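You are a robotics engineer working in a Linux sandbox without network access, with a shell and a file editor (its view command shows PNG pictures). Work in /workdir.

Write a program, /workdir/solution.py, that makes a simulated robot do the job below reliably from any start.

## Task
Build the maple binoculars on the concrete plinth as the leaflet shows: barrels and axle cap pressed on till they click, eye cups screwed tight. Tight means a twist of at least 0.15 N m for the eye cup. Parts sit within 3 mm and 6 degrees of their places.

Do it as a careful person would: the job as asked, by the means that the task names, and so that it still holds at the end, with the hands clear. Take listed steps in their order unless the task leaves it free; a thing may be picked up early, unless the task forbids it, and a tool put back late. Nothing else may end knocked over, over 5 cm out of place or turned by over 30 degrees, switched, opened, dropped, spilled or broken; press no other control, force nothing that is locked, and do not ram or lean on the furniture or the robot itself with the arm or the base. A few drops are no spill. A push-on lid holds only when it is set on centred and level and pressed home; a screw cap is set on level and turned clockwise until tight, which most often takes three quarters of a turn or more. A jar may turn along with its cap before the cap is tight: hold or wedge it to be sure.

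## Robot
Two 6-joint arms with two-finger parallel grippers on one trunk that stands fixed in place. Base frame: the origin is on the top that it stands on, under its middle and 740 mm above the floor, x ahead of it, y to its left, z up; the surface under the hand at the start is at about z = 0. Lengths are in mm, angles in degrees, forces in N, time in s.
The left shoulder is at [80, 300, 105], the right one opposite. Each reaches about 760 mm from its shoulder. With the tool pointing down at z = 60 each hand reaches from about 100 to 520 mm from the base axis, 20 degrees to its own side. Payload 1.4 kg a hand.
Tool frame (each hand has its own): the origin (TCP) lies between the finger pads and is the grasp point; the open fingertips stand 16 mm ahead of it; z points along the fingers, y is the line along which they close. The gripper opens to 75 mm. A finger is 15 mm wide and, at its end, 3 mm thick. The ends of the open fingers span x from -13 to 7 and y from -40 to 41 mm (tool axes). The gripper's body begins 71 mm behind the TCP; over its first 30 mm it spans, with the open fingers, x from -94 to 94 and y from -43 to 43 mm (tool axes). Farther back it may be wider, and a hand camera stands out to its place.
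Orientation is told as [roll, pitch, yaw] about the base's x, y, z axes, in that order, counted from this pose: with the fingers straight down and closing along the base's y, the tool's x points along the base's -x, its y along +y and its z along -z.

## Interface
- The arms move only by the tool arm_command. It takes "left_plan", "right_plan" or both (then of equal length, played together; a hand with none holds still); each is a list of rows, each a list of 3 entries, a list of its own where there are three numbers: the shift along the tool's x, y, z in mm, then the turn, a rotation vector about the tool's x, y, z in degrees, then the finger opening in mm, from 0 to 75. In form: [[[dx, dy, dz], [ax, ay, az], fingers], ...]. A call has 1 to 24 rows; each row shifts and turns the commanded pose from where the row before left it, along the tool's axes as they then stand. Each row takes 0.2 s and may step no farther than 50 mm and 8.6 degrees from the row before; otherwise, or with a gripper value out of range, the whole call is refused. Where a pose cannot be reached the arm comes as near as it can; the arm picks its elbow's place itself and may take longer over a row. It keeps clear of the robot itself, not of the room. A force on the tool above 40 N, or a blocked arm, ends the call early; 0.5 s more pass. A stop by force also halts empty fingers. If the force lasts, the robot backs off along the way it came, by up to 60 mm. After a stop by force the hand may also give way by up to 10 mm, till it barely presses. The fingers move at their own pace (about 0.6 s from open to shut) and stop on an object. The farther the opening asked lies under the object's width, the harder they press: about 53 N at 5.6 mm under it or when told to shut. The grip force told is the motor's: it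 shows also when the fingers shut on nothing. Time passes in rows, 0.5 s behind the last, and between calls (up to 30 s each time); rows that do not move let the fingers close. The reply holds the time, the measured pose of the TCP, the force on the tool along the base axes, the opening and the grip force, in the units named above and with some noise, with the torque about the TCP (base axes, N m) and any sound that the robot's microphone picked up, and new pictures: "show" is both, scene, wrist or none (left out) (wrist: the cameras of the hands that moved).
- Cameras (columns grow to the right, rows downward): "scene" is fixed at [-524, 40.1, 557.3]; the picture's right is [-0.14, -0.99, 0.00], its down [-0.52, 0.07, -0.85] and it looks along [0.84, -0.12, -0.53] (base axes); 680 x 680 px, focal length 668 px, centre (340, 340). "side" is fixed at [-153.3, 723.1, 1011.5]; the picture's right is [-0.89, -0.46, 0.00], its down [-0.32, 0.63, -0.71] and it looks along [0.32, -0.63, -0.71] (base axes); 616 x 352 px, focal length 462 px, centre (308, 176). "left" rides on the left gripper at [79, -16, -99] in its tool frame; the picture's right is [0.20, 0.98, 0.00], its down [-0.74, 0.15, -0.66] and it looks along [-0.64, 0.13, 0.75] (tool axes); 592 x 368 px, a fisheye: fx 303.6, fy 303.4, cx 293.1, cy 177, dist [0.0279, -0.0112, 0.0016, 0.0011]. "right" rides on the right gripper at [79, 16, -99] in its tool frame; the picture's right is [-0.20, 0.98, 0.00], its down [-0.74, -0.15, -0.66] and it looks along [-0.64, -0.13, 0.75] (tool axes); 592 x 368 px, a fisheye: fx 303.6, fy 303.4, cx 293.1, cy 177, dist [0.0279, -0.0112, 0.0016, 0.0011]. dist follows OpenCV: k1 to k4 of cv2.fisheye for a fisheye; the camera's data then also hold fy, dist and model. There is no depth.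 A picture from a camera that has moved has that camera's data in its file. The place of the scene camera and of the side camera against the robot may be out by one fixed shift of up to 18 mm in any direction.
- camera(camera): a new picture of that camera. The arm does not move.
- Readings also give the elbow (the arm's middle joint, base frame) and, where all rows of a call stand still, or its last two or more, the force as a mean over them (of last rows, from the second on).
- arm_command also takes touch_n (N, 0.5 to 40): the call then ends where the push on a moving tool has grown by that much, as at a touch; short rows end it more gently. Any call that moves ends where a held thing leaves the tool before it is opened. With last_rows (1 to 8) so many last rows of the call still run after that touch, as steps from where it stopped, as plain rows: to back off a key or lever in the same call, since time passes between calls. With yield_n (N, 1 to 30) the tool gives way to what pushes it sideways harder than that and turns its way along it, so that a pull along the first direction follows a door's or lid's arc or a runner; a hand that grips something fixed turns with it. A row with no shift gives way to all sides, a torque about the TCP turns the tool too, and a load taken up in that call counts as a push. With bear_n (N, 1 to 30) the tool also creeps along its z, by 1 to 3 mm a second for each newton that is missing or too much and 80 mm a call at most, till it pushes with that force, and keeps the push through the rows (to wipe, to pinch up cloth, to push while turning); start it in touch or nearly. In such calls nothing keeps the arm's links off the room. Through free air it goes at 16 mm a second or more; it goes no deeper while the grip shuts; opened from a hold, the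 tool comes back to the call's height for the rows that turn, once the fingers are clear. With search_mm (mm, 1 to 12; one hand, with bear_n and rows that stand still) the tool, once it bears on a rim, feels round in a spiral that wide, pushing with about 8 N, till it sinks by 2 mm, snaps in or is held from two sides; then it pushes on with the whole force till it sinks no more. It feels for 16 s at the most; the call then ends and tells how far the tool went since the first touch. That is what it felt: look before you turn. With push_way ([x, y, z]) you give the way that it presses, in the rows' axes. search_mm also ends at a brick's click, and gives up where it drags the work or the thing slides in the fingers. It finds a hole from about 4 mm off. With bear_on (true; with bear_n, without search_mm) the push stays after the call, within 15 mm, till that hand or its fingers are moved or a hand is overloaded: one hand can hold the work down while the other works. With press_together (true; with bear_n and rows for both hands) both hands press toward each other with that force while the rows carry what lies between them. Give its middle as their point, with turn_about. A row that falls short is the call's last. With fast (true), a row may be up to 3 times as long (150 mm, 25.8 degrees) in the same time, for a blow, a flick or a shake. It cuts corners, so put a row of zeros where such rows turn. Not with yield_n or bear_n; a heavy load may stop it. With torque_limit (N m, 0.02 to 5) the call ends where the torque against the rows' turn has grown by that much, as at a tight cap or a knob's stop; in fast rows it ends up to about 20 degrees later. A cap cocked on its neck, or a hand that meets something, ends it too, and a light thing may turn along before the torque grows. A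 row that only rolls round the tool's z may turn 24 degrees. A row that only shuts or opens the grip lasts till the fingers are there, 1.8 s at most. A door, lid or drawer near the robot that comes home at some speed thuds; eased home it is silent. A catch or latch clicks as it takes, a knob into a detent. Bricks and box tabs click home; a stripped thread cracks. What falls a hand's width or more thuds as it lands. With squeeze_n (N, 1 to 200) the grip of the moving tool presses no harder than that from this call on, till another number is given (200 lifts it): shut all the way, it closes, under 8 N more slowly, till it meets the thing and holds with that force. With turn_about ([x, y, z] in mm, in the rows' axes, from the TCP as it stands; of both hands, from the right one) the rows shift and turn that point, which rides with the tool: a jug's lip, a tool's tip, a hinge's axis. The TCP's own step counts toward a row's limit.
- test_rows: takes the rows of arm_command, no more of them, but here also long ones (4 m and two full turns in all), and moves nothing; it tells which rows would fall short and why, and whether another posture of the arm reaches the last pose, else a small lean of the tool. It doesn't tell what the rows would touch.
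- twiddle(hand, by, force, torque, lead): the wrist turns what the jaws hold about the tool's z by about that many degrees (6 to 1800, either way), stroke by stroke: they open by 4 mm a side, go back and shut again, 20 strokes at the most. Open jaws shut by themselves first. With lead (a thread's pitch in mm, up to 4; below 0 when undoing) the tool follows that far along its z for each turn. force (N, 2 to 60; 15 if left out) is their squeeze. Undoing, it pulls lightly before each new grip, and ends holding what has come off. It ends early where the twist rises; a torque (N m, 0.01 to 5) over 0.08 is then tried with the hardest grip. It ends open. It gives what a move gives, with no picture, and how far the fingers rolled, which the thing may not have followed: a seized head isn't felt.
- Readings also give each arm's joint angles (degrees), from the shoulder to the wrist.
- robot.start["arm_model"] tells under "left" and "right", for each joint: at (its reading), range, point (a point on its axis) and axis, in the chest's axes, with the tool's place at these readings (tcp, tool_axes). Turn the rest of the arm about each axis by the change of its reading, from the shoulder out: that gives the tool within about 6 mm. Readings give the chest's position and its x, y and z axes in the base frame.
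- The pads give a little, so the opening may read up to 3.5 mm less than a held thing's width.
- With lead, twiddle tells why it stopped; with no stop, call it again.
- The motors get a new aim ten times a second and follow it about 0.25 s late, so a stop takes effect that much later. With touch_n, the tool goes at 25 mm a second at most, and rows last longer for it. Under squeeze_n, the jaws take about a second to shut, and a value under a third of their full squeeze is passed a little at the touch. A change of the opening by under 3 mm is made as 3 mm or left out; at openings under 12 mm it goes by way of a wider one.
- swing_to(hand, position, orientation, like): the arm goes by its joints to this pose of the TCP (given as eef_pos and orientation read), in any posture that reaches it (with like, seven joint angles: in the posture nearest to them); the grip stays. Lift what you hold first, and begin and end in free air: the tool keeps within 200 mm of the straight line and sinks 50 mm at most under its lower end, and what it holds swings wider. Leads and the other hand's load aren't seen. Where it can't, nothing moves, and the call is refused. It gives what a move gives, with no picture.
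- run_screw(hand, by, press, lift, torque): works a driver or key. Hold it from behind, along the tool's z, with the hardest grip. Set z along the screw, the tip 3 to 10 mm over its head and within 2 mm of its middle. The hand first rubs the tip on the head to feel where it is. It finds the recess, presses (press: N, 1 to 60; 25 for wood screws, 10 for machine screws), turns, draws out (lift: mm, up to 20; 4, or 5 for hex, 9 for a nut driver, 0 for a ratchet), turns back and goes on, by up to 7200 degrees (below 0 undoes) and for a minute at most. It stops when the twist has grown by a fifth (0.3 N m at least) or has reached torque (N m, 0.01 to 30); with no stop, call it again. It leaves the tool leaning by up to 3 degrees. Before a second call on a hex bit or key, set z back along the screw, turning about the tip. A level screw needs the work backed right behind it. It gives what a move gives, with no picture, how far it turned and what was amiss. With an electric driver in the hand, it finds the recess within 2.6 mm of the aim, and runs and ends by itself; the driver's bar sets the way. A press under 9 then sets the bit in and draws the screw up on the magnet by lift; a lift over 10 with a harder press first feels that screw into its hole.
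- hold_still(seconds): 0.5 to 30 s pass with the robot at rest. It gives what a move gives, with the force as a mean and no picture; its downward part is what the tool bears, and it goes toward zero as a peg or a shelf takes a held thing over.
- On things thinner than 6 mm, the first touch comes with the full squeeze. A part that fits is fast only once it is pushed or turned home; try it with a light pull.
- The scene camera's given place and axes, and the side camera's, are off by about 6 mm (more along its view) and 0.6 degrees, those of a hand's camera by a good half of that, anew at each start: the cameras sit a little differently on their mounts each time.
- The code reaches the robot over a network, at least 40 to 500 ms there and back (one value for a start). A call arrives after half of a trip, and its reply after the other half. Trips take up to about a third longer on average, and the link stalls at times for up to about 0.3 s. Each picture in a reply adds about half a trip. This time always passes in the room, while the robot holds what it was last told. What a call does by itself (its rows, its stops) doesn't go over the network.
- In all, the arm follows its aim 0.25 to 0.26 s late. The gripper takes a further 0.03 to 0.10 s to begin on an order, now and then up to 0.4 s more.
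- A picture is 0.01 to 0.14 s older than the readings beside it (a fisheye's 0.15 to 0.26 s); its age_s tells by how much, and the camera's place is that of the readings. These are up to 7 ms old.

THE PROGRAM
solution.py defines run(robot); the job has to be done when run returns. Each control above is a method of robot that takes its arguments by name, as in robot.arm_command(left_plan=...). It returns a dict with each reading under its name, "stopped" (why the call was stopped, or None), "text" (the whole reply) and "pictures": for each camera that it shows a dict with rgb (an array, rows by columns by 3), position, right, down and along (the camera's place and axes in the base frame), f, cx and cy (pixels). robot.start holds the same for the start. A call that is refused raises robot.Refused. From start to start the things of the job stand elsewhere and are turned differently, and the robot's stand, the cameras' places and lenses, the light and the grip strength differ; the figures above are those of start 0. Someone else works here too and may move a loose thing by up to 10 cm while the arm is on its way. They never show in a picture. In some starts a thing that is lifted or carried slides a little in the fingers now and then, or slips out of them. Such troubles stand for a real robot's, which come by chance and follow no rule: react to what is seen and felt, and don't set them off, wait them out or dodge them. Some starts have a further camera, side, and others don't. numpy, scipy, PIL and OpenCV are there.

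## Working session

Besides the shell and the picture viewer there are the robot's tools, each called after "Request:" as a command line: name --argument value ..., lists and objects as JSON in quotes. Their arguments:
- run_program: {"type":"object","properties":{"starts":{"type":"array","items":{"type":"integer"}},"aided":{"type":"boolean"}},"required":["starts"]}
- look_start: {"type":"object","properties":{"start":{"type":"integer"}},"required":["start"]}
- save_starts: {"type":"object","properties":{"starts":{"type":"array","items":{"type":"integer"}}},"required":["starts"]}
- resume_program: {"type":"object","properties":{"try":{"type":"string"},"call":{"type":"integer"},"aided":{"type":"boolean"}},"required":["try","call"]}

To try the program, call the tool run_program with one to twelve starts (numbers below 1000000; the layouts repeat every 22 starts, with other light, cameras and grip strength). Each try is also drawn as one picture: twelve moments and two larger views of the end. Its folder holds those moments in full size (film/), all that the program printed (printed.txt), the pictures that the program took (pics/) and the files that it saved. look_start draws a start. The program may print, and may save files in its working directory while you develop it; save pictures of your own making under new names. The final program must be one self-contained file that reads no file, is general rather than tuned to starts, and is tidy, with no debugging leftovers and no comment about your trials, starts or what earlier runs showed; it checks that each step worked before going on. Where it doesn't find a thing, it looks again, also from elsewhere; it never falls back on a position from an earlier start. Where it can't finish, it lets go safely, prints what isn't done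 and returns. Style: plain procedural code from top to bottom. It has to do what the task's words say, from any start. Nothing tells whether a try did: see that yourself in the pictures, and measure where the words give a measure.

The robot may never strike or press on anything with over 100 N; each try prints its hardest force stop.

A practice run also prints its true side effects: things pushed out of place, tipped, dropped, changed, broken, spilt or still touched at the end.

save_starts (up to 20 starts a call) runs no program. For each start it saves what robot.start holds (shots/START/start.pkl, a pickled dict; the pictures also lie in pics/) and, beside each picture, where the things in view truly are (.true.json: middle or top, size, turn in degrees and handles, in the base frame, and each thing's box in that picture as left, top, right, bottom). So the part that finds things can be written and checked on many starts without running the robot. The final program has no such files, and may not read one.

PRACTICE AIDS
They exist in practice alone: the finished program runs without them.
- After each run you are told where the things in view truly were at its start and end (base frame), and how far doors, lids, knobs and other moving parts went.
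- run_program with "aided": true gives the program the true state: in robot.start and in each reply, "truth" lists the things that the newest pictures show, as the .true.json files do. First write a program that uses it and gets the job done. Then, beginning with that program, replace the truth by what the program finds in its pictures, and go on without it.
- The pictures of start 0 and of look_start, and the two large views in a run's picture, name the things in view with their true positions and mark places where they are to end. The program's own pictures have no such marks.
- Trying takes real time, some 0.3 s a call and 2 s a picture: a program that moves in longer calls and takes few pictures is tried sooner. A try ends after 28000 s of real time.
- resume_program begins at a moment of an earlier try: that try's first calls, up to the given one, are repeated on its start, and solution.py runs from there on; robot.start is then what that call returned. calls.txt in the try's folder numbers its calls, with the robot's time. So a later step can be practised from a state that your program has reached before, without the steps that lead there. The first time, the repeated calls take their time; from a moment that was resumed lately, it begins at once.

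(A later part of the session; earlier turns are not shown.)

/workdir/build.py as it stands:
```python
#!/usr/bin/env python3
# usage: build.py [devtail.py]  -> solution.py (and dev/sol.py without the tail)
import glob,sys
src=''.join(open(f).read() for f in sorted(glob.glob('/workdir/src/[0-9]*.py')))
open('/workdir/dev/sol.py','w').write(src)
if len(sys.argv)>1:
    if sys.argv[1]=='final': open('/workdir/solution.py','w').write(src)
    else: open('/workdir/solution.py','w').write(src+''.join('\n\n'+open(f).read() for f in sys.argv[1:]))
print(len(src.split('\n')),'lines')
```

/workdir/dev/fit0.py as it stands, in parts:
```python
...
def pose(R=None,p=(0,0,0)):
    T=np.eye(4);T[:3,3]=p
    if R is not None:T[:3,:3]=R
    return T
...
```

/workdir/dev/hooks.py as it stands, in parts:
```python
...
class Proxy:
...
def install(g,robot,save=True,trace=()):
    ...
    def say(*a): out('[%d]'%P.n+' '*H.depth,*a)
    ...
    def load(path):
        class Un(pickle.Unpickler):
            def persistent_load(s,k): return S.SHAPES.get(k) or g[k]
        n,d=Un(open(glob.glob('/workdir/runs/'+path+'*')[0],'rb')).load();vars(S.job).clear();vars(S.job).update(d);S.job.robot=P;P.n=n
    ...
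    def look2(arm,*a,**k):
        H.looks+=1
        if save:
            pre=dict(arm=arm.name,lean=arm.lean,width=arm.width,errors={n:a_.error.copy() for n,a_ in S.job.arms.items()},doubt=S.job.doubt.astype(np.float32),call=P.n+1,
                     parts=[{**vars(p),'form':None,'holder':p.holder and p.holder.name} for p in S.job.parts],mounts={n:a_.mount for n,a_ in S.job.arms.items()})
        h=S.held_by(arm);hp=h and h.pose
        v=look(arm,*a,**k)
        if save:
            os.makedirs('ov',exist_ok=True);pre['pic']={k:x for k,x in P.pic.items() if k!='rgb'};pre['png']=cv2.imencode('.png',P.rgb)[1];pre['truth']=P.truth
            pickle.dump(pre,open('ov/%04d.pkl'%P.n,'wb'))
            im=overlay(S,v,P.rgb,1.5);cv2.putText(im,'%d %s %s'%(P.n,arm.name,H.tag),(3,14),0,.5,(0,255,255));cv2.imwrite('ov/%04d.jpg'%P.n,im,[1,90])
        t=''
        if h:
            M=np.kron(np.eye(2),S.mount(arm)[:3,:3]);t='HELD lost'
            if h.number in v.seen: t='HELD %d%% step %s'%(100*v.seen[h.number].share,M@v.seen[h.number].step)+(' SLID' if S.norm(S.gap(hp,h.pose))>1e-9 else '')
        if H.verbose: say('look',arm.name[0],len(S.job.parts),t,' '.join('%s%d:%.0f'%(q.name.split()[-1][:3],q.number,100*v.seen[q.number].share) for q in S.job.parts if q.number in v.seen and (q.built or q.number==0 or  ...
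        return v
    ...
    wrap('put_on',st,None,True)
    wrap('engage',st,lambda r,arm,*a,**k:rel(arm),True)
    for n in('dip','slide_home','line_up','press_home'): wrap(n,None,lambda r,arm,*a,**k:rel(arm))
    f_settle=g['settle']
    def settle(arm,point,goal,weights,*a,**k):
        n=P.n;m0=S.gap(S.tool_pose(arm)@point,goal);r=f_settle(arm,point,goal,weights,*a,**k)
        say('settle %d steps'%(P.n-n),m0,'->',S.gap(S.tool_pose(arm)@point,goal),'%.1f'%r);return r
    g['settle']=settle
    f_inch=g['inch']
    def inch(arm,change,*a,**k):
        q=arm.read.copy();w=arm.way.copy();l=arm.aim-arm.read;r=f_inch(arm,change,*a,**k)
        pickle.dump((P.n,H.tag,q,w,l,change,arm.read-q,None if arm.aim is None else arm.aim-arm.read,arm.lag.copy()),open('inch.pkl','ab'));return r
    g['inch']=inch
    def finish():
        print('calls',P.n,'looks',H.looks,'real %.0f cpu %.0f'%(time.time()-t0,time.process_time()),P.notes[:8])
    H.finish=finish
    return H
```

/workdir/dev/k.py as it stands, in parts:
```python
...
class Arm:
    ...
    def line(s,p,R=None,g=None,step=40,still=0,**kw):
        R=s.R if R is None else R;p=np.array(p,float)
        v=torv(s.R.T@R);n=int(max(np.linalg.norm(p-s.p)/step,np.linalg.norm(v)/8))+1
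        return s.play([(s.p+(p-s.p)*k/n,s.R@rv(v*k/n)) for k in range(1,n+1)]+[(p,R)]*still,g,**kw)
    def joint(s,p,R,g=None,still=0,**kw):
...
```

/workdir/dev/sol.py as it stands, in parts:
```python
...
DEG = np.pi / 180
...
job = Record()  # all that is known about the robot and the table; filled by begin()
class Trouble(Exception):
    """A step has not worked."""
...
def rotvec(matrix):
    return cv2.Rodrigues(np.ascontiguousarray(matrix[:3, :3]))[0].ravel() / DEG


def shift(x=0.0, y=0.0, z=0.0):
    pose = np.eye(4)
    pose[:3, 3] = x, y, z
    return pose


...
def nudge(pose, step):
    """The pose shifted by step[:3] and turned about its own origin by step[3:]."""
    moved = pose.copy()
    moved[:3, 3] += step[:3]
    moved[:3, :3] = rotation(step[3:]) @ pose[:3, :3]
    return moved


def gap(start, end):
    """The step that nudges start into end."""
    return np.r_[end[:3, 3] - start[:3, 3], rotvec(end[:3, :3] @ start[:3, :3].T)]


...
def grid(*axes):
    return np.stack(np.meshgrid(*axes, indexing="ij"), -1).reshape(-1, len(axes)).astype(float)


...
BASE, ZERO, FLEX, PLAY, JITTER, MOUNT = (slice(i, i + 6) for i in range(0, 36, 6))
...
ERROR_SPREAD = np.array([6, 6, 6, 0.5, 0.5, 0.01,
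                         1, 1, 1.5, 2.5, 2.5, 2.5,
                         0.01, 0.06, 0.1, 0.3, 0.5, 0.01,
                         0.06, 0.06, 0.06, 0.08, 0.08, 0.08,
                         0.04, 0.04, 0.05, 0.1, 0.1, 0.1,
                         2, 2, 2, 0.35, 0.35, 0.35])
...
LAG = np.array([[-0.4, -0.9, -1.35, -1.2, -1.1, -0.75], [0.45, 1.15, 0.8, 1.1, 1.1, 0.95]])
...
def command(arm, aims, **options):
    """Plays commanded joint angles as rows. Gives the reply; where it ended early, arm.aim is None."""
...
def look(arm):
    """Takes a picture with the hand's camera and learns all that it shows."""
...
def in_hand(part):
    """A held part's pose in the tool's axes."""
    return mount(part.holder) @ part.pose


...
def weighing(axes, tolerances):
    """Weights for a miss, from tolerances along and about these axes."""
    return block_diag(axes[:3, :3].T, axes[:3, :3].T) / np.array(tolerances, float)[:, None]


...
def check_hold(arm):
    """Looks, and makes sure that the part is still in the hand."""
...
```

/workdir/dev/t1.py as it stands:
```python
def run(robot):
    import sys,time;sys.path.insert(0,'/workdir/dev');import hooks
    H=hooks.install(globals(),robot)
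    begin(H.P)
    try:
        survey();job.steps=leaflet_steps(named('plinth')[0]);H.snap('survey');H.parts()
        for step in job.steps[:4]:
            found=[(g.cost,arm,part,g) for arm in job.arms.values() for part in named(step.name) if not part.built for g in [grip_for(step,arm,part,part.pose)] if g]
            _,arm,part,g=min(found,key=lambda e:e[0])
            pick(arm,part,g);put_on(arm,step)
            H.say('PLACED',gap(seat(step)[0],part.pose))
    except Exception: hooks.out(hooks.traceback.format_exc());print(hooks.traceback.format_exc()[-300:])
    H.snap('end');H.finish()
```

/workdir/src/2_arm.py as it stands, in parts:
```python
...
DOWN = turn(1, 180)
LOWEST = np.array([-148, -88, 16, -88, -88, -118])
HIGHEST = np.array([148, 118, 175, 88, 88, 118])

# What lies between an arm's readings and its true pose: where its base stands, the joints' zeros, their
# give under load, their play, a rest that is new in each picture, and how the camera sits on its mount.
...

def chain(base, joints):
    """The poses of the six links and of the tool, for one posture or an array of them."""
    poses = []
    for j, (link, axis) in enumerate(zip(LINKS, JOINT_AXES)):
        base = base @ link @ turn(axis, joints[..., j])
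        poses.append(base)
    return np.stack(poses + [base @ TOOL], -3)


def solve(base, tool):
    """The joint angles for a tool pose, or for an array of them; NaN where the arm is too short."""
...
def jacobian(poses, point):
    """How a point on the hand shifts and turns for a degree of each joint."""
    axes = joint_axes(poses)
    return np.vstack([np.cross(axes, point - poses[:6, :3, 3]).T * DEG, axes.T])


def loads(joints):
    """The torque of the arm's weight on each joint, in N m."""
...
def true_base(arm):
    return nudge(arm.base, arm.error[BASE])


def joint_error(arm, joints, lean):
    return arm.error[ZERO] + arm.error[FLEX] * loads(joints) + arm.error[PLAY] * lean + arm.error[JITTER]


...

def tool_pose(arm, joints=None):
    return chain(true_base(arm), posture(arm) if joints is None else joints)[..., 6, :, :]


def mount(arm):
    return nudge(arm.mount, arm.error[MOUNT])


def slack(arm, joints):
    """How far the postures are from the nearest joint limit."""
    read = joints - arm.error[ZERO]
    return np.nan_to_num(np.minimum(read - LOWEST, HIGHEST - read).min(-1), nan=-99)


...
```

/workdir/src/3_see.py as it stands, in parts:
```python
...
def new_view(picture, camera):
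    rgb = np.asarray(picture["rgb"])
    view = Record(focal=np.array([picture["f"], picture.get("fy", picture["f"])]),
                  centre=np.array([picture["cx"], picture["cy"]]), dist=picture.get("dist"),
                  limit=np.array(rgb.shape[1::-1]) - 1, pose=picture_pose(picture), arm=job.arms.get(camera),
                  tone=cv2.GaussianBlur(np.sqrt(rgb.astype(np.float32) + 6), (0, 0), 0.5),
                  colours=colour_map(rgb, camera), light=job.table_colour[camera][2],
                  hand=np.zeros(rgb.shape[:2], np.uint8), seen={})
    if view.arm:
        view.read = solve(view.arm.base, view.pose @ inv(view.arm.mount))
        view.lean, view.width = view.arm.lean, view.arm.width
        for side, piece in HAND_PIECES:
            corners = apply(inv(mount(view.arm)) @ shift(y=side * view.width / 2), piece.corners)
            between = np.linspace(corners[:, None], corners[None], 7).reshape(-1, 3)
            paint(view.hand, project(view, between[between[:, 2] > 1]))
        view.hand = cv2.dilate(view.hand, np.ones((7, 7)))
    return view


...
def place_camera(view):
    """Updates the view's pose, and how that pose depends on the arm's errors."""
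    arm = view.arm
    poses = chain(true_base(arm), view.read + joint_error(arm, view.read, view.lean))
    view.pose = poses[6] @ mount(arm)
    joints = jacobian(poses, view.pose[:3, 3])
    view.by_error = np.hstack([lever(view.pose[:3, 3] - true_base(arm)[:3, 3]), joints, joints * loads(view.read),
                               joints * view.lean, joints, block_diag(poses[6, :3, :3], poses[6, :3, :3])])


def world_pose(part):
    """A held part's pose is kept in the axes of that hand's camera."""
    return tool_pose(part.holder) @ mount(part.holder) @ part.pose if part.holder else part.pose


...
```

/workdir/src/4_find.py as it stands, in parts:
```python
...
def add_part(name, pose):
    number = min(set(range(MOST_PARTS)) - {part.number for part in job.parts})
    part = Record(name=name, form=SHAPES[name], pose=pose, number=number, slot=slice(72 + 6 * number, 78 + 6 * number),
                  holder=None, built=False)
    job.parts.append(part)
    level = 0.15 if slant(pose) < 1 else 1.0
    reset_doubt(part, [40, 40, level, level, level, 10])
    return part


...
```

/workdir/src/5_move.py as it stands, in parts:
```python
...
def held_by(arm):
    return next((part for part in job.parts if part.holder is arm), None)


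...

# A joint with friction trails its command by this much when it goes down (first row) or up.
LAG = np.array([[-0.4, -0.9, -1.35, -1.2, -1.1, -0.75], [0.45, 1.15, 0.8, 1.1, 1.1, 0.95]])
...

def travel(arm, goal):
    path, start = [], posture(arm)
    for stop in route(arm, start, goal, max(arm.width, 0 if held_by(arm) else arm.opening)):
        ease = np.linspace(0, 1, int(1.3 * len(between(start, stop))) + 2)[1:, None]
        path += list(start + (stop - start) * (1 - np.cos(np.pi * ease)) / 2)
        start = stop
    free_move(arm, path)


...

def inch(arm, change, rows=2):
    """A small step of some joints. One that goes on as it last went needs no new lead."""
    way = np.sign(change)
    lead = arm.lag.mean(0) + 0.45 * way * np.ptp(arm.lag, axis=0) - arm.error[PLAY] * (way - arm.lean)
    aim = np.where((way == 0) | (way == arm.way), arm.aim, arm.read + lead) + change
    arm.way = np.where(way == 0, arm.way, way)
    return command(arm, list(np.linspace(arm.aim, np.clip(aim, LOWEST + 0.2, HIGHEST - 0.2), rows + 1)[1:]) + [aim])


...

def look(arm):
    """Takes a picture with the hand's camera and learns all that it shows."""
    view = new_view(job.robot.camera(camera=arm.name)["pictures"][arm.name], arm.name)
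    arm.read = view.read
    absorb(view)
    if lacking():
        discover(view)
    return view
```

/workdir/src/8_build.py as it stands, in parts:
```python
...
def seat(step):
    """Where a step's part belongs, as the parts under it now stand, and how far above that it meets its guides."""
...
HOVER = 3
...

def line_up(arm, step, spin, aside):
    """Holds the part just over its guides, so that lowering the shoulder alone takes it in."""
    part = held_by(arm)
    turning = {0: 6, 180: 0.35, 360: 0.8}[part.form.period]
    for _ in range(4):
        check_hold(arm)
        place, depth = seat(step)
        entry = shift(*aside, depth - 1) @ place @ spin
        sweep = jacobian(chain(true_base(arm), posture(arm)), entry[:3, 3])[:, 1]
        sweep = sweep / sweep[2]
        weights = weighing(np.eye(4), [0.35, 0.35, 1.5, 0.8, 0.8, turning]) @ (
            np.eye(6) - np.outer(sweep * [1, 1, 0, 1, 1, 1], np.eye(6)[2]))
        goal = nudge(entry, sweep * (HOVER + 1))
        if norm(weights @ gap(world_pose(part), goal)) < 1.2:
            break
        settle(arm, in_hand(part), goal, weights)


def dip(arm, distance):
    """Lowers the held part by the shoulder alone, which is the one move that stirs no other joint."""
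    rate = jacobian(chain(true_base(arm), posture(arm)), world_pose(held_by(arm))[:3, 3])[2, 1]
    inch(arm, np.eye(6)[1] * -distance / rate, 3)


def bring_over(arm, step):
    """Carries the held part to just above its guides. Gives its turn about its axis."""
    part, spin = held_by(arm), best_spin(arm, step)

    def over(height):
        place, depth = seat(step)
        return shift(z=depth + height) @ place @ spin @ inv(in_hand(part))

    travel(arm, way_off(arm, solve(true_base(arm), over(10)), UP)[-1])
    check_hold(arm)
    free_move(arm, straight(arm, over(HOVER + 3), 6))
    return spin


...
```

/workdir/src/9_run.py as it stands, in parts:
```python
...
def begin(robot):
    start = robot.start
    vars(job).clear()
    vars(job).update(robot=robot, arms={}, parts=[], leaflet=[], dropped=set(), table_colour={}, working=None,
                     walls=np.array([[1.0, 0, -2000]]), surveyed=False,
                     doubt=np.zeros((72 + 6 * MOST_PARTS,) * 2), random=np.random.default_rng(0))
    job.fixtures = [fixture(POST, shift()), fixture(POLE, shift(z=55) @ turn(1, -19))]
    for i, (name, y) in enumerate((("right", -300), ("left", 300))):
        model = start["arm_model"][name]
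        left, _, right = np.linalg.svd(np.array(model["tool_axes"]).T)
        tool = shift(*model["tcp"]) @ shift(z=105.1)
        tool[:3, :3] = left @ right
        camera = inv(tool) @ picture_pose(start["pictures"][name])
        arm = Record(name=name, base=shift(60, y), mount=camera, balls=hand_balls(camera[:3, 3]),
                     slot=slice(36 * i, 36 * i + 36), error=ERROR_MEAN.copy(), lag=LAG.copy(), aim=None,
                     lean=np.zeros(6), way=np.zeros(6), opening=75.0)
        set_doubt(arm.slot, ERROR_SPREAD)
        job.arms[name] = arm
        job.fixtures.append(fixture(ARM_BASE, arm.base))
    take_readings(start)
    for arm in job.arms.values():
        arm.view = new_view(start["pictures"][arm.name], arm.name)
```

```bash
cd /workdir; ls v | head -80; ls shots/9 shots/9/pics; python3 -c "
import json;d=json.load(open('shots/9/pics/000_scene.true.json'));print(d.keys());[print(t) for t in d['things']]"
```

```text
a.png
b.png
map.png
sc0.png
sc1.png
sc2.png
sc3.png
shots/9:
pics
start.pkl

shots/9/pics:
000_left.json
000_left.png
000_left.true.json
000_right.json
000_right.png
000_right.true.json
000_scene.json
000_scene.png
000_scene.true.json
000_side.json
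000_side.png
000_side.true.json
dict_keys(['time_s', 'things'])
{'name': 'concrete plinth', 'centre': [298.0, -125.0, 16.0], 'size': [190.0, 91.0, 32.0], 'yaw': -88.0, 'tilt': 0, 'foot_top_z': [0.0, 32.0], 'box': [327, 353, 420, 435]}
{'name': 'axle bridge', 'centre': [416.0, -18.0, 37.0], 'size': [146.0, 41.0, 74.0], 'yaw': 83.0, 'tilt': 0, 'foot_top_z': [0.0, 74.0], 'box': [219, 384, 267, 431]}
{'name': 'eyepiece yoke', 'centre': [416.0, -178.0, 6.0], 'size': [94.0, 30.0, 11.0], 'yaw': -88.0, 'tilt': 0, 'foot_top_z': [0.0, 11.0], 'box': [318, 353, 338, 373]}
{'name': 'lens hood', 'centre': [131.0, -14.0, 17.0], 'size': [56.0, 56.0, 33.0], 'yaw': 30.0, 'tilt': 0, 'foot_top_z': [0.0, 33.0], 'box': [413, 434, 457, 476]}
{'name': 'objective lens', 'centre': [283.0, 53.0, 8.0], 'size': [41.0, 41.0, 15.0], 'yaw': -167.0, 'tilt': 0, 'foot_top_z': [0.0, 15.0]}
{'name': 'prism housing', 'centre': [436.0, 231.0, 39.0], 'size': [60.0, 48.0, 78.0], 'yaw': 166.0, 'tilt': 0, 'foot_top_z': [0.0, 78.0], 'box': [108, 426, 152, 498]}
{'name': 'lens hood', 'centre': [138.0, -139.0, 17.0], 'size': [56.0, 56.0, 33.0], 'yaw': -56.0, 'tilt': 0, 'foot_top_z': [0.0, 33.0], 'box': [449, 396, 490, 434]}
{'name': 'objective lens', 'centre': [186.0, -282.0, 8.0], 'size': [41.0, 41.0, 15.0], 'yaw': -150.0, 'tilt': 0, 'foot_top_z': [0.0, 15.0], 'box': [465, 365, 492, 384]}
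{'name': 'prism housing', 'centre': [267.0, -284.0, 39.0], 'size': [60.0, 48.0, 78.0], 'yaw': 95.0, 'tilt': 0, 'foot_top_z': [0.0, 78.0], 'box': [416, 318, 447, 374]}
{'name': 'long eyepiece', 'centre': [217.0, 204.0, 13.0], 'size': [24.0, 24.0, 26.0], 'yaw': 43.0, 'tilt': 0, 'foot_top_z': [0.0, 26.0], 'box': [274, 504, 294, 534]}
{'name': 'short eyepiece', 'centre': [460.0, -460.0, 7.0], 'size': [24.0, 24.0, 14.0], 'yaw': 70.0, 'tilt': 0, 'foot_top_z': [0.0, 14.0], 'box': [374, 300, 387, 310]}
{'name': 'dioptre ring', 'centre': [498.0, -352.0, 6.0], 'size': [27.0, 27.0, 12.0], 'yaw': -89.0, 'tilt': 0, 'foot_top_z': [0.0, 12.0], 'box': [325, 315, 340, 327]}
{'name': 'focus ring', 'centre': [459.0, 114.0, 7.0], 'size': [27.0, 27.0, 13.0], 'yaw': -157.0, 'tilt': 0, 'foot_top_z': [0.0, 13.0], 'box': [166, 429, 187, 446]}
{'name': 'maple barrel', 'centre': [342.0, 319.0, 24.0], 'size': [56.0, 56.0, 75.0], 'yaw': -69.0, 'tilt': 101, 'foot_top_z': [-10.0, 59.0], 'box': [98, 504, 158, 565]}
{'name': 'eye cup', 'centre': [252.0, 120.0, 9.0], 'size': [31.0, 31.0, 18.0], 'yaw': -127.0, 'tilt': 0, 'foot_top_z': [0.0, 18.0]}
{'name': 'maple barrel', 'centre': [380.0, -340.0, 24.0], 'size': [56.0, 56.0, 75.0], 'yaw': -153.0, 'tilt': 101, 'foot_top_z': [-10.0, 59.0], 'box': [363, 307, 410, 341]}
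```

View /workdir/start0/pics/000_scene.png

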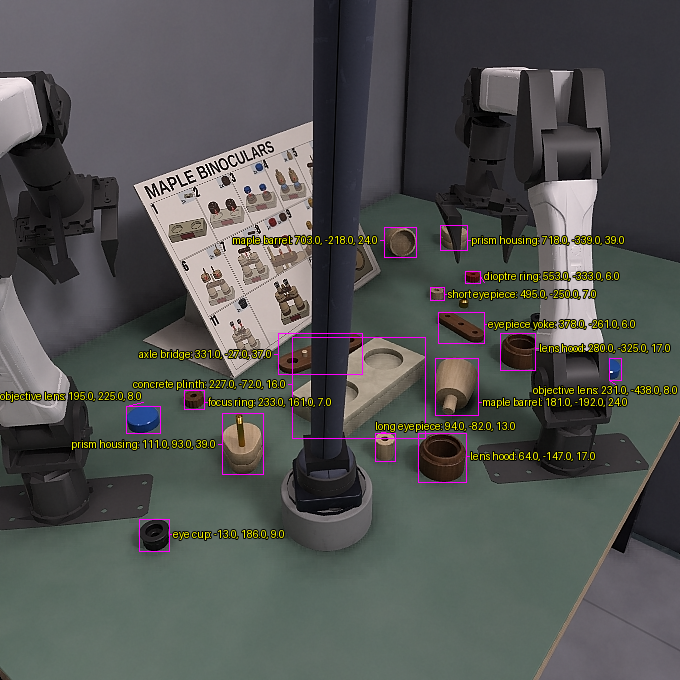

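```bash
cd /workdir; cat > dev/t2.py <<'E'
def run(robot):
    import sys,time,pickle;sys.path.insert(0,'/workdir/dev');import hooks
    H=hooks.install(globals(),robot);H.load('016_start9/st/0074');arm=job.arms['right'];step=job.steps[0];H.step=step
    def q(): j=H.P.last['right_joint angles'];return np.array([j[0],j[1],j[3],j[4],j[5]-90,j[6]])
    aim=arm.aim.copy();aim[1]-=6;command(arm,[aim,aim]);home=q()
    rng=np.random.default_rng(1);mid=LAG.mean(0);half=np.ptp(LAG,axis=0)/2;R=[]
    command(arm,[q()+mid]*2)
    for k in range(120):
        mode=k%3;q0=q();c=q0+mid
        sg=np.where(np.abs(home-q0)>1,np.sign(home-q0),rng.choice([-1,1],6))
        amp=sg*(half+rng.uniform(-0.1,[1.6,1.0,0.9][mode],6))
        command(arm,[c]+[c+amp]*(mode+1)+[c+0.3*(amp-sg*half)]*2)
        R.append((mode,amp,q()-q0))
    pickle.dump(R,open('R.pkl','wb'))
    H.finish()
E
./build.py dev/t2.py
```

```text
1749 lines
```

Request:
resume_program --try "016_start9" --call 74

```text
start 9: the program ran to its end; ended at 362 s after 122 calls; force stops 0; side effects: bn hood0 is still touched; picture: runs/019_start9/film.png
truly, at the start (base frame, mm): concrete plinth middle [298.0, -125.0, 16.0], turned -88.0 degrees; axle bridge middle [416.0, -18.0, 37.0], turned 83.0 degrees; eyepiece yoke middle [416.0, -178.0, 6.0], turned -88.0 degrees; lens hood middle [131.0, -14.0, 17.0], turned 30.0 degrees; objective lens middle [283.0, 53.0, 8.0], turned -167.0 degrees; prism housing middle [436.0, 231.0, 39.0], turned 166.0 degrees; lens hood middle [138.0, -139.0, 17.0], turned -56.0 degrees; objective lens middle [186.0, -282.0, 8.0], turned -150.0 degrees; prism housing middle [267.0, -284.0, 39.0], turned 95.0 degrees; long eyepiece middle [217.0, 204.0,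 13.0], turned 43.0 degrees; short eyepiece middle [460.0, -460.0, 7.0], turned 70.0 degrees; dioptre ring middle [498.0, -352.0, 6.0], turned -89.0 degrees; focus ring middle [459.0, 114.0, 7.0], turned -157.0 degrees; maple barrel middle [342.0, 319.0, 24.0], turned -69.0 degrees; eye cup middle [252.0, 120.0, 9.0], turned -127.0 degrees; maple barrel middle [380.0, -340.0, 24.0], turned -153.0 degrees
truly, at the end (base frame, mm): concrete plinth middle [298.0, -125.0, 16.0], turned -88.0 degrees; axle bridge middle [416.0, -18.0, 37.0], turned 83.0 degrees; eyepiece yoke middle [416.0, -178.0, 6.0], turned -88.0 degrees; lens hood middle [307.0, -178.0, 74.0], turned -20.0 degrees; objective lens middle [283.0, 53.0, 8.0], turned -167.0 degrees; prism housing middle [436.0, 231.0, 39.0], turned 166.0 degrees; lens hood middle [138.0, -139.0, 17.0], turned -56.0 degrees; objective lens middle [186.0, -282.0, 8.0], turned -150.0 degrees; prism housing middle [223.0, -347.0, 39.0], turned 98.0 degrees; long eyepiece middle [217.0, 204.0, 13.0], turned 43.0 degrees; short eyepiece middle [460.0, -460.0, 7.0], turned 70.0 degrees; dioptre ring middle [498.0, -352.0, 6.0], turned -89.0 degrees; focus ring middle [459.0, 114.0, 7.0], turned -157.0 degrees; maple barrel middle [342.0, 319.0, 24.0], turned -69.0 degrees; eye cup middle [252.0, 120.0, 9.0], turned -127.0 degrees; maple barrel middle [380.0, -340.0, 24.0], turned -153.0 degrees
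calls 196 looks 0 real 188 cpu 1 []
```

```bash
cd /workdir; cat > /tmp/a.py <<'E'
import pickle,numpy as np,cv2
R=pickle.load(open('/workdir/runs/019_start9/R.pkl','rb'))
im=np.full((3*260,6*260,3),255,np.uint8)
for m,a,d in R:
    for j in range(6):
        x=int(j*260+130+a[j]*45);y=int(m*260+130-d[j]*90)
        cv2.circle(im,(x,y),2,(0,0,0),-1)
for m in range(3):
    for j in range(6):
        cv2.rectangle(im,(j*260,m*260),(j*260+260,m*260+260),(200,0,0));cv2.line(im,(j*260,m*260+130),(j*260+260,m*260+130),(200,200,200))
        for k in(-2,-1,0,1,2): cv2.line(im,(j*260+130+45*k,m*260+126),(j*260+130+45*k,m*260+134),(0,0,255))
        for k in(-1,-.5,.5,1): cv2.line(im,(j*260+126,m*260+130+int(90*k)),(j*260+134,m*260+130+int(90*k)),(0,0,255))
cv2.imwrite('/workdir/v/a.png',im)
E
python3 /tmp/a.py
```

```text
(no output)
```

View /workdir/v/a.png

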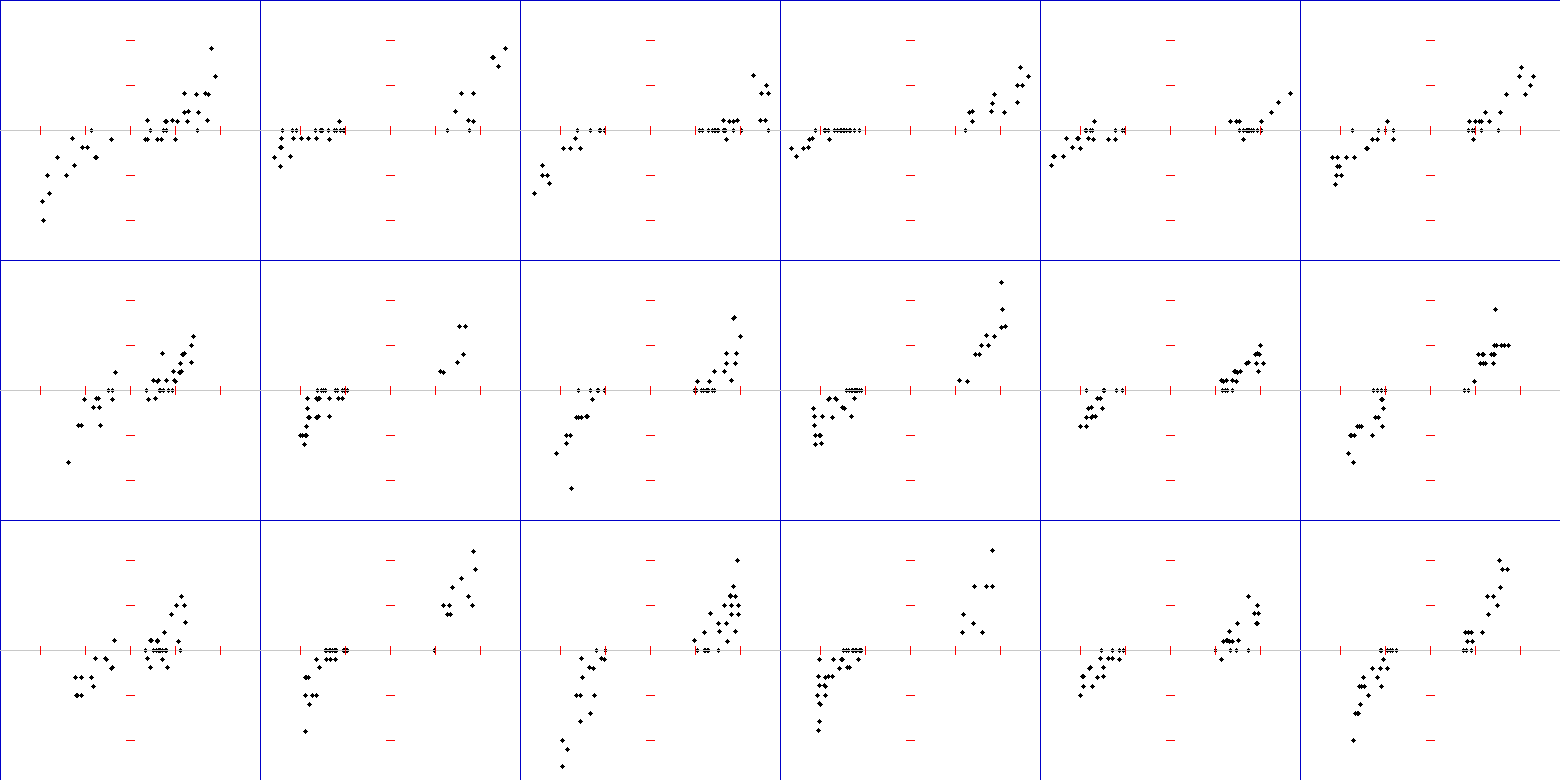

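```bash
cd /workdir; cat > dev/t2.py <<'E'
def run(robot):
    import sys,time,pickle;sys.path.insert(0,'/workdir/dev');import hooks
    H=hooks.install(globals(),robot);H.load('016_start9/st/0074');arm=job.arms['right'];step=job.steps[0];H.step=step;H.verbose=False
    def q(): j=H.P.last['right_joint angles'];return np.array([j[0],j[1],j[3],j[4],j[5]-90,j[6]])
    aim=arm.aim.copy();aim[1]-=3;command(arm,[aim,aim])
    mid=LAG.mean(0)+[0,-.3,0,-.4,0,0];half=np.ptp(LAG,axis=0)/2
    command(arm,[q()+mid]*2);look(arm);look(arm)
    import copy
    def meas(j,tag):
        e=arm.error.copy();D=job.doubt.copy();P=[p.pose.copy() for p in job.parts];sp=ERROR_SPREAD.copy()
        ERROR_SPREAD[JITTER]=0.02;ERROR_SPREAD[JITTER.start+j]=0.6;arm.lean=np.zeros(6)
        if tag=='first': ERROR_SPREAD[JITTER]=0.3
        job.doubt*=0.01
        look(arm)
        H.out(tag,j,'q %.1f read %.2f aim-read %.2f true-read %.2f'%(q()[j],arm.read[j],arm.aim[j]-arm.read[j],arm.error[JITTER][j]))
        ERROR_SPREAD[:]=sp;job.doubt=D
        if tag=='first': e[ZERO]+=arm.error[JITTER]
        arm.error=e
        for p,x in zip(job.parts,P): p.pose=x
    for j in (0,3,4):
        meas(j,'first');E=np.eye(6)[j]
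        for s in (1,-1):
            c=q()+mid;command(arm,[c+E*s*(half[j]+1.0)]*3);meas(j,'held')
            c=q()+mid;command(arm,[c]*2);meas(j,'relaxed')
            for k in range(4):
                c=q()+mid;command(arm,[c-E*s*(half[j]+0.9),c,c]);meas(j,'pulse%d'%-s)
    H.finish()
E
./build.py dev/t2.py
```

```text
1749 lines
```

Request:
resume_program --try "016_start9" --call 74

```text
start 9: the program ran to its end; ended at 222 s after 79 calls; force stops 0; side effects: bn hood0 is still touched; picture: runs/020_start9/film.png
truly, at the start (base frame, mm): concrete plinth middle [298.0, -125.0, 16.0], turned -88.0 degrees; axle bridge middle [416.0, -18.0, 37.0], turned 83.0 degrees; eyepiece yoke middle [416.0, -178.0, 6.0], turned -88.0 degrees; lens hood middle [131.0, -14.0, 17.0], turned 30.0 degrees; objective lens middle [283.0, 53.0, 8.0], turned -167.0 degrees; prism housing middle [436.0, 231.0, 39.0], turned 166.0 degrees; lens hood middle [138.0, -139.0, 17.0], turned -56.0 degrees; objective lens middle [186.0, -282.0, 8.0], turned -150.0 degrees; prism housing middle [267.0, -284.0, 39.0], turned 95.0 degrees; long eyepiece middle [217.0, 204.0, 13.0], turned 43.0 degrees; short eyepiece middle [460.0, -460.0, 7.0], turned 70.0 degrees; dioptre ring middle [498.0, -352.0, 6.0], turned -89.0 degrees; focus ring middle [459.0, 114.0, 7.0], turned -157.0 degrees; maple barrel middle [342.0, 319.0, 24.0], turned -69.0 degrees; eye cup middle [252.0, 120.0, 9.0], turned -127.0 degrees; maple barrel middle [380.0, -340.0, 24.0], turned -153.0 degrees
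truly, at the end (base frame, mm): concrete plinth middle [298.0, -125.0, 16.0], turned -88.0 degrees; axle bridge middle [416.0, -18.0, 37.0], turned 83.0 degrees; eyepiece yoke middle [416.0, -178.0, 6.0], turned -88.0 degrees; lens hood middle [307.0, -181.0, 58.0], turned -20.0 degrees; objective lens middle [283.0, 53.0, 8.0], turned -167.0 degrees; prism housing middle [436.0, 231.0, 39.0], turned 166.0 degrees; lens hood middle [138.0, -139.0, 17.0], turned -56.0 degrees; objective lens middle [186.0, -282.0, 8.0], turned -150.0 degrees; prism housing middle [223.0, -347.0, 39.0], turned 98.0 degrees; long eyepiece middle [217.0, 204.0, 13.0], turned 43.0 degrees; short eyepiece middle [460.0, -460.0, 7.0], turned 70.0 degrees; dioptre ring middle [498.0, -352.0, 6.0], turned -89.0 degrees; focus ring middle [459.0, 114.0, 7.0], turned -157.0 degrees; maple barrel middle [342.0, 319.0, 24.0], turned -69.0 degrees; eye cup middle [252.0, 120.0, 9.0], turned -127.0 degrees; maple barrel middle [380.0, -340.0, 24.0], turned -153.0 degrees
calls 153 looks 41 real 81 cpu 5 []
```

```bash
cd /workdir; cat runs/020*/log.txt
```

```text
first 0 q 27.4 read 27.42 aim-read 0.31 true-read 0.05
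held 0 q 28.1 read 28.04 aim-read 0.81 true-read -0.33
relaxed 0 q 27.9 read 27.86 aim-read 0.27 true-read -0.15
pulse-1 0 q 27.5 read 27.52 aim-read 0.41 true-read -0.31
pulse-1 0 q 27.3 read 27.35 aim-read 0.17 true-read -0.24
pulse-1 0 q 27.0 read 27.03 aim-read 0.30 true-read -0.24
pulse-1 0 q 26.7 read 26.72 aim-read 0.30 true-read -0.30
held 0 q 25.6 read 25.68 aim-read -0.38 true-read 0.01
relaxed 0 q 25.7 read 25.70 aim-read -0.07 true-read 0.00
pulse1 0 q 25.7 read 25.76 aim-read -0.03 true-read -0.03
pulse1 0 q 25.7 read 25.75 aim-read -0.03 true-read -0.02
pulse1 0 q 25.8 read 25.87 aim-read -0.14 true-read -0.12
pulse1 0 q 25.9 read 25.90 aim-read -0.07 true-read -0.00
first 3 q 45.8 read 45.80 aim-read -0.45 true-read 0.04
held 3 q 46.4 read 46.47 aim-read 1.03 true-read -0.04
relaxed 3 q 46.4 read 46.41 aim-read -0.46 true-read 0.01
pulse-1 3 q 46.1 read 46.11 aim-read -0.16 true-read 0.02
pulse-1 3 q 46.0 read 46.00 aim-read -0.35 true-read 0.01
pulse-1 3 q 45.8 read 45.80 aim-read -0.25 true-read 0.03
pulse-1 3 q 45.7 read 45.69 aim-read -0.34 true-read -0.01
held 3 q 44.7 read 44.71 aim-read -1.61 true-read 0.11
relaxed 3 q 44.7 read 44.75 aim-read -0.50 true-read 0.04
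pulse1 3 q 44.9 read 44.90 aim-read -0.65 true-read 0.03
pulse1 3 q 45.0 read 45.09 aim-read -0.64 true-read 0.03
pulse1 3 q 45.0 read 45.09 aim-read -0.54 true-read 0.02
pulse1 3 q 45.0 read 45.09 aim-read -0.54 true-read 0.02
first 4 q 0.7 read 0.70 aim-read -0.00 true-read -0.01
held 4 q 1.6 read 1.59 aim-read 1.21 true-read -0.20
relaxed 4 q 1.4 read 1.38 aim-read 0.22 true-read -0.06
pulse-1 4 q 1.4 read 1.35 aim-read 0.05 true-read -0.03
pulse-1 4 q 1.3 read 1.25 aim-read 0.15 true-read -0.04
pulse-1 4 q 1.2 read 1.21 aim-read 0.09 true-read -0.04
pulse-1 4 q 1.2 read 1.20 aim-read 0.00 true-read -0.01
held 4 q 0.1 read 0.08 aim-read -0.98 true-read 0.15
relaxed 4 q 0.2 read 0.17 aim-read -0.07 true-read -0.01
pulse1 4 q 0.2 read 0.23 aim-read -0.03 true-read -0.03
pulse1 4 q 0.3 read 0.28 aim-read -0.08 true-read 0.03
pulse1 4 q 0.3 read 0.26 aim-read 0.04 true-read -0.01
pulse1 4 q 0.3 read 0.27 aim-read 0.03 true-read -0.04
```

```bash
cd /workdir; cp -r src /tmp/src_old; python3 - <<'E'
import re
def sub(f,a,b,n=1):
    s=open(f).read();assert a in s,(f,a);open(f,'w').write(s.replace(a,b) if n==0 else s.replace(a,b,n))
def cut(f,a,b,new):
    s=open(f).read();i=s.index(a);j=s.index(b,i) if b else len(s);open(f,'w').write(s[:i]+new+s[j:])
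f='src/2_arm.py'
cut(f,'# What lies between','def chain','''STIFFNESS = np.array([1.4, 1.4, 1.4, 0.175, 0.175, 0.175])  # N m for each degree that a joint trails its command
GIVE = np.array([0.35, 0.05, 0.04, 0.07, 0.11, 0.1])  # and how far the link then trails its reading

# What lies between an arm's readings and its true pose: where its base stands, the joints' zeros,
# their sag under load, a rest that is new in each picture, and how the camera sits on its mount.
ERRORS = 30
BASE, ZERO, FLEX, JITTER, MOUNT = (slice(i, i + 6) for i in range(0, ERRORS, 6))
ERROR_MEAN = np.r_[np.zeros(12), 0, 0.05, 0, 0.57, 1.0, 0, np.zeros(12)]
ERROR_SPREAD = np.array([6, 6, 6, 0.5, 0.5, 0.01,
                         1, 1, 1.5, 2.5, 2.5, 2.5,
                         0.01, 0.06, 0.1, 0.3, 0.5, 0.01,
                         0.06, 0.04, 0.05, 0.1, 0.1, 0.1,
                         2, 2, 2, 0.35, 0.35, 0.35])


''')
cut(f,'def joint_error','def tool_pose','''def joint_error(arm, read):
    return arm.error[ZERO] + arm.error[FLEX] * loads(read) + arm.error[JITTER]


def posture(arm):
    """The joint angles as they truly stand."""
    return arm.read + joint_error(arm, arm.read)


''')
f='src/3_see.py'
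sub(f,'''        view.read = solve(view.arm.base, view.pose @ inv(view.arm.mount))
        view.lean, view.width = view.arm.lean, view.arm.width
''','''        view.read = solve(view.arm.base, view.pose @ inv(view.arm.mount)) - GIVE * view.arm.strain
        view.width = view.arm.width
''')
sub(f,'joint_error(arm, view.read, view.lean)','joint_error(arm, view.read)')
sub(f,'joints * view.lean, joints, block','joints, block')
sub('src/4_find.py','slot=slice(72 + 6 * number, 78 + 6 * number),\n                  holder=None, built=False)','holder=None, built=False,\n                  slot=slice(2 * ERRORS + 6 * number, 2 * ERRORS + 6 * number + 6))')
f='src/5_move.py'
cut(f,'# A joint with friction','def travel','''# A joint with friction trails its command by LAG when it goes down (first row) or up, and cannot be led
# by less than a few tenths of a degree. A short pulse beyond KICK moves it by smaller steps.
LAG = np.array([[-0.6, -1.0, -1.4, -1.35, -1.3, -0.9], [0.65, 1.2, 0.9, 1.25, 1.3, 1.05]])
KICK = np.array([0.85, 1.55, 1.55, 1.6, 1.6, 1.1])
KICK_YIELD = 0.45  # degrees of movement for each degree of pulse
JOINTS = np.arange(6)


def take_readings(reply):
    """Follows the joint readings, less the give of the links. Pictures set them more finely."""
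    for arm in job.arms.values():
        angles = np.delete(reply[arm.name + "_joint angles"], 2) - [0, 0, 0, 0, 90, 0]
        angles[[0, 4, 5]] *= -np.sign(arm.base[1, 3])
        arm.strain = np.zeros(6) if arm.aim is None else arm.aim - angles
        arm.read = arm.read + (angles - GIVE * arm.strain) - arm.told
        arm.told, arm.width = angles - GIVE * arm.strain, reply[arm.name + "_gripper_width"]
    return reply


def anchor(arm):
    """Rows count from the commanded pose, which is unknown after a stop: this sets it where the arm stands."""
    pose = chain(arm.base, arm.read)[6]
    level = pose @ DOWN
    angles = [np.arctan2(level[2, 1], level[2, 2]), -np.arcsin(level[2, 0]), np.arctan2(level[1, 0], level[0, 0])]
    arm.aim = arm.read.copy()
    take_readings(job.robot.swing_to(hand=arm.name, position=pose[:3, 3].tolist(),
                                     orientation=(np.array(angles) / DEG).tolist()))


def command(arm, aims, **options):
    """Plays commanded joint angles as rows. Gives the reply; where it ended early, arm.aim is None."""
    if arm.aim is None:
        anchor(arm)
    aims = list(np.clip(aims, LOWEST + 0.2, HIGHEST - 0.2))
    poses = [chain(arm.base, arm.aim)[6]]
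    for start, end in zip([arm.aim] + aims, aims):
        step = gap(poses[-1], chain(arm.base, end)[6])
        count = int(max(norm(step[:3]) / 44, norm(step[3:]) / 8)) + 1
        poses += list(chain(arm.base, np.linspace(start, end, count + 1)[1:])[:, 6])
    steps = [inv(a) @ b for a, b in zip(poses, poses[1:])]
    rows = [[step[:3, 3].tolist(), rotvec(step).tolist(), arm.opening] for step in steps]
    arm.aim = aims[-1]
    for first in range(0, len(rows), 24):
        reply = job.robot.arm_command(**{arm.name + "_plan": rows[first:first + 24]}, **options)
        if reply["stopped"] or any("out of reach" in key for key in reply):
            arm.aim = None
            break
    return take_readings(reply)


def rest_aim(arm, joints):
    """The command under which the joints stand unstrained in this true posture."""
    return joints - joint_error(arm, joints - arm.error[ZERO]) + arm.lag.mean(0)


def leading(arm, path):
    """The commands that lead the joints through true postures, and the way that each joint went last."""
    before, way, aims = posture(arm), np.zeros(6), []
    for point in path:
        moving = np.abs(point - before) > 0.02
        way, before = np.where(moving, np.sign(point - before), way), np.where(moving, point, before)
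        aims.append(rest_aim(arm, before) + way * np.ptp(arm.lag, axis=0) / 2)
    return aims, way


def drive(arm, path, **options):
    """Moves through true postures and eases off at the end."""
    aims, way = leading(arm, path)
    command(arm, aims + aims[-1:] * 2 + [rest_aim(arm, path[-1])], **options)
    return way


def free_move(arm, path):
    """A move that meets nothing, and so shows how far the joints lag."""
    way = drive(arm, path)
    if arm.aim is None:
        raise Trouble(f"the {arm.name} arm was stopped on its way")
    arm.lag[(way > 0).astype(int), JOINTS] += 0.3 * np.abs(way) * np.clip(path[-1] - posture(arm), -0.5, 0.5)


''')
cut(f,'def inch','def look','''def inch(arm, change):
    """A small step of some joints."""
    start, way = posture(arm), np.sign(change)
    end = rest_aim(arm, start + change)
    if np.abs(change).max() > 0.8:
        drive(arm, [start + change * (np.abs(change) > 0.4)])
        return
    rows = (way > 0).astype(int), JOINTS
    command(arm, [rest_aim(arm, start) + way * arm.kick[rows] + change / KICK_YIELD, end, end])
    short = np.clip(way * (start + change - posture(arm)), -0.3, 0.3)
    arm.kick[rows] = np.clip(arm.kick[rows] + 0.5 * short / KICK_YIELD, KICK - 0.8, KICK + 1.2)


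JOINT_SETS = grid(*[(0, 1)] * 6)[1:]


def amend(arm, now, goal, weights):
    """Inches a pose that goes with the hand towards its goal, by the set of joints that promises most."""
    miss = weights @ gap(now, goal)
    rates = weights @ jacobian(chain(true_base(arm), posture(arm)), now[:3, 3])
    used = rates * JOINT_SETS[:, None]
    changes = np.linalg.solve(used.transpose(0, 2, 1) @ used + 0.1 * np.eye(6), (miss @ used)[..., None])[..., 0]
    scatter = (0.06 * JOINT_SETS + 0.2 * np.minimum(np.abs(changes), 0.6)) * norm(rates, axis=0)
    beyond = slack(arm, posture(arm) + changes) < min(2, slack(arm, posture(arm)))
    caution = 1 if norm(miss) < 2.5 else 0.3
    inch(arm, changes[np.argmin(norm(miss - changes @ rates.T, axis=1) ** 2 + caution * norm(scatter, axis=1) ** 2 + 100 * beyond)])


def settle(arm, point, goal, weights, tries=6):
    """Inches a point of the hand (a pose in the tool's axes) to its goal. Gives the weighted miss that is left."""
    for attempt in range(tries + 1):
        now = tool_pose(arm) @ point
        miss = norm(weights @ gap(now, goal))
        if miss < 1 or attempt == tries:
            return miss
        amend(arm, now, goal, weights)


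def set_fingers(arm, opening, squeeze=200):
    arm.opening = float(np.clip(opening, 0, 75))
    return command(arm, [rest_aim(arm, posture(arm))], squeeze_n=squeeze)


''')
f='src/9_run.py'
sub(f,'72 + 6','2 * ERRORS + 6')
sub(f,'''slot=slice(36 * i, 36 * i + 36), error=ERROR_MEAN.copy(), lag=LAG.copy(), aim=None,
                     lean=np.zeros(6), way=np.zeros(6), opening=75.0)''','''slot=slice(ERRORS * i, ERRORS * (i + 1)), error=ERROR_MEAN.copy(), lag=LAG.copy(),
                     kick=np.array([KICK, KICK]), aim=None, read=np.zeros(6), told=np.zeros(6), opening=75.0)''')
f='src/8_build.py'
cut(f,'def line_up','def bring_over','''def line_up(arm, step, spin, aside):
    """Holds the part just over its guides, so that lowering the shoulder alone takes it in."""
    part = held_by(arm)
    turning = {0: 6, 180: 0.3, 360: 0.8}[part.form.period]
    for _ in range(12):
        check_hold(arm)
        place, depth = seat(step)
        entry = shift(*aside, depth - 1) @ place @ spin
        sweep = jacobian(chain(true_base(arm), posture(arm)), entry[:3, 3])[:, 1]
        sweep = sweep / sweep[2]
        weights = weighing(np.eye(4), [0.3, 0.3, 2, 1.5, 1.5, turning]) @ (
            np.eye(6) - np.outer(sweep * [1, 1, 0, 1, 1, 1], np.eye(6)[2]))
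        goal = nudge(entry, sweep * (HOVER + 1))
        if norm(weights @ gap(world_pose(part), goal)) < 1:
            break
        settle(arm, in_hand(part), goal, weights * 0.5, 3) if norm(weights @ gap(world_pose(part), goal)) > 4 else amend(arm, world_pose(part), goal, weights)


def dip(arm, distance):
    """Lowers the held part by the shoulder alone, which is the one move that stirs no other joint."""
    start = posture(arm)
    rate = jacobian(chain(true_base(arm), start), world_pose(held_by(arm))[:3, 3])[2, 1]
    drive(arm, np.linspace(start, start - np.eye(6)[1] * distance / rate, 4)[1:])


''')
f='dev/hooks.py'
sub(f,"lean=arm.lean,","strain=arm.strain,")
cut(f,"    f_inch=g['inch']","    def finish",'''    f_inch=g['inch']
    def inch(arm,change,*a,**k):
        q=arm.read.copy();kk=arm.kick.copy();r=f_inch(arm,change,*a,**k)
        pickle.dump((P.n,H.tag,q,kk,change,arm.read-q,arm.lag.copy()),open('inch.pkl','ab'));return r
    g['inch']=inch
    f_amend=g['amend']
    def amend(arm,now,goal,weights):
        q=arm.read.copy();f_amend(arm,now,goal,weights)
        if H.verbose>1 or H.step: say('  amend',S.gap(now,goal),'%.1f'%S.norm(weights@S.gap(now,goal)),'dq',arm.read-q)
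    g['amend']=amend;H.step=None
''')
E
grep -n "lean\|\.way\|PLAY\|reading(" src/*.py; ./build.py dev/t1.py
```

```text
src/2_arm.py:105:    """The tool with level closing line, its fingers leaning by tilt towards the heading yaw."""
src/5_move.py:210:    """Postures that take the fingertips along a direction, leaning the hand where a joint is at its limit."""
1757 lines
```

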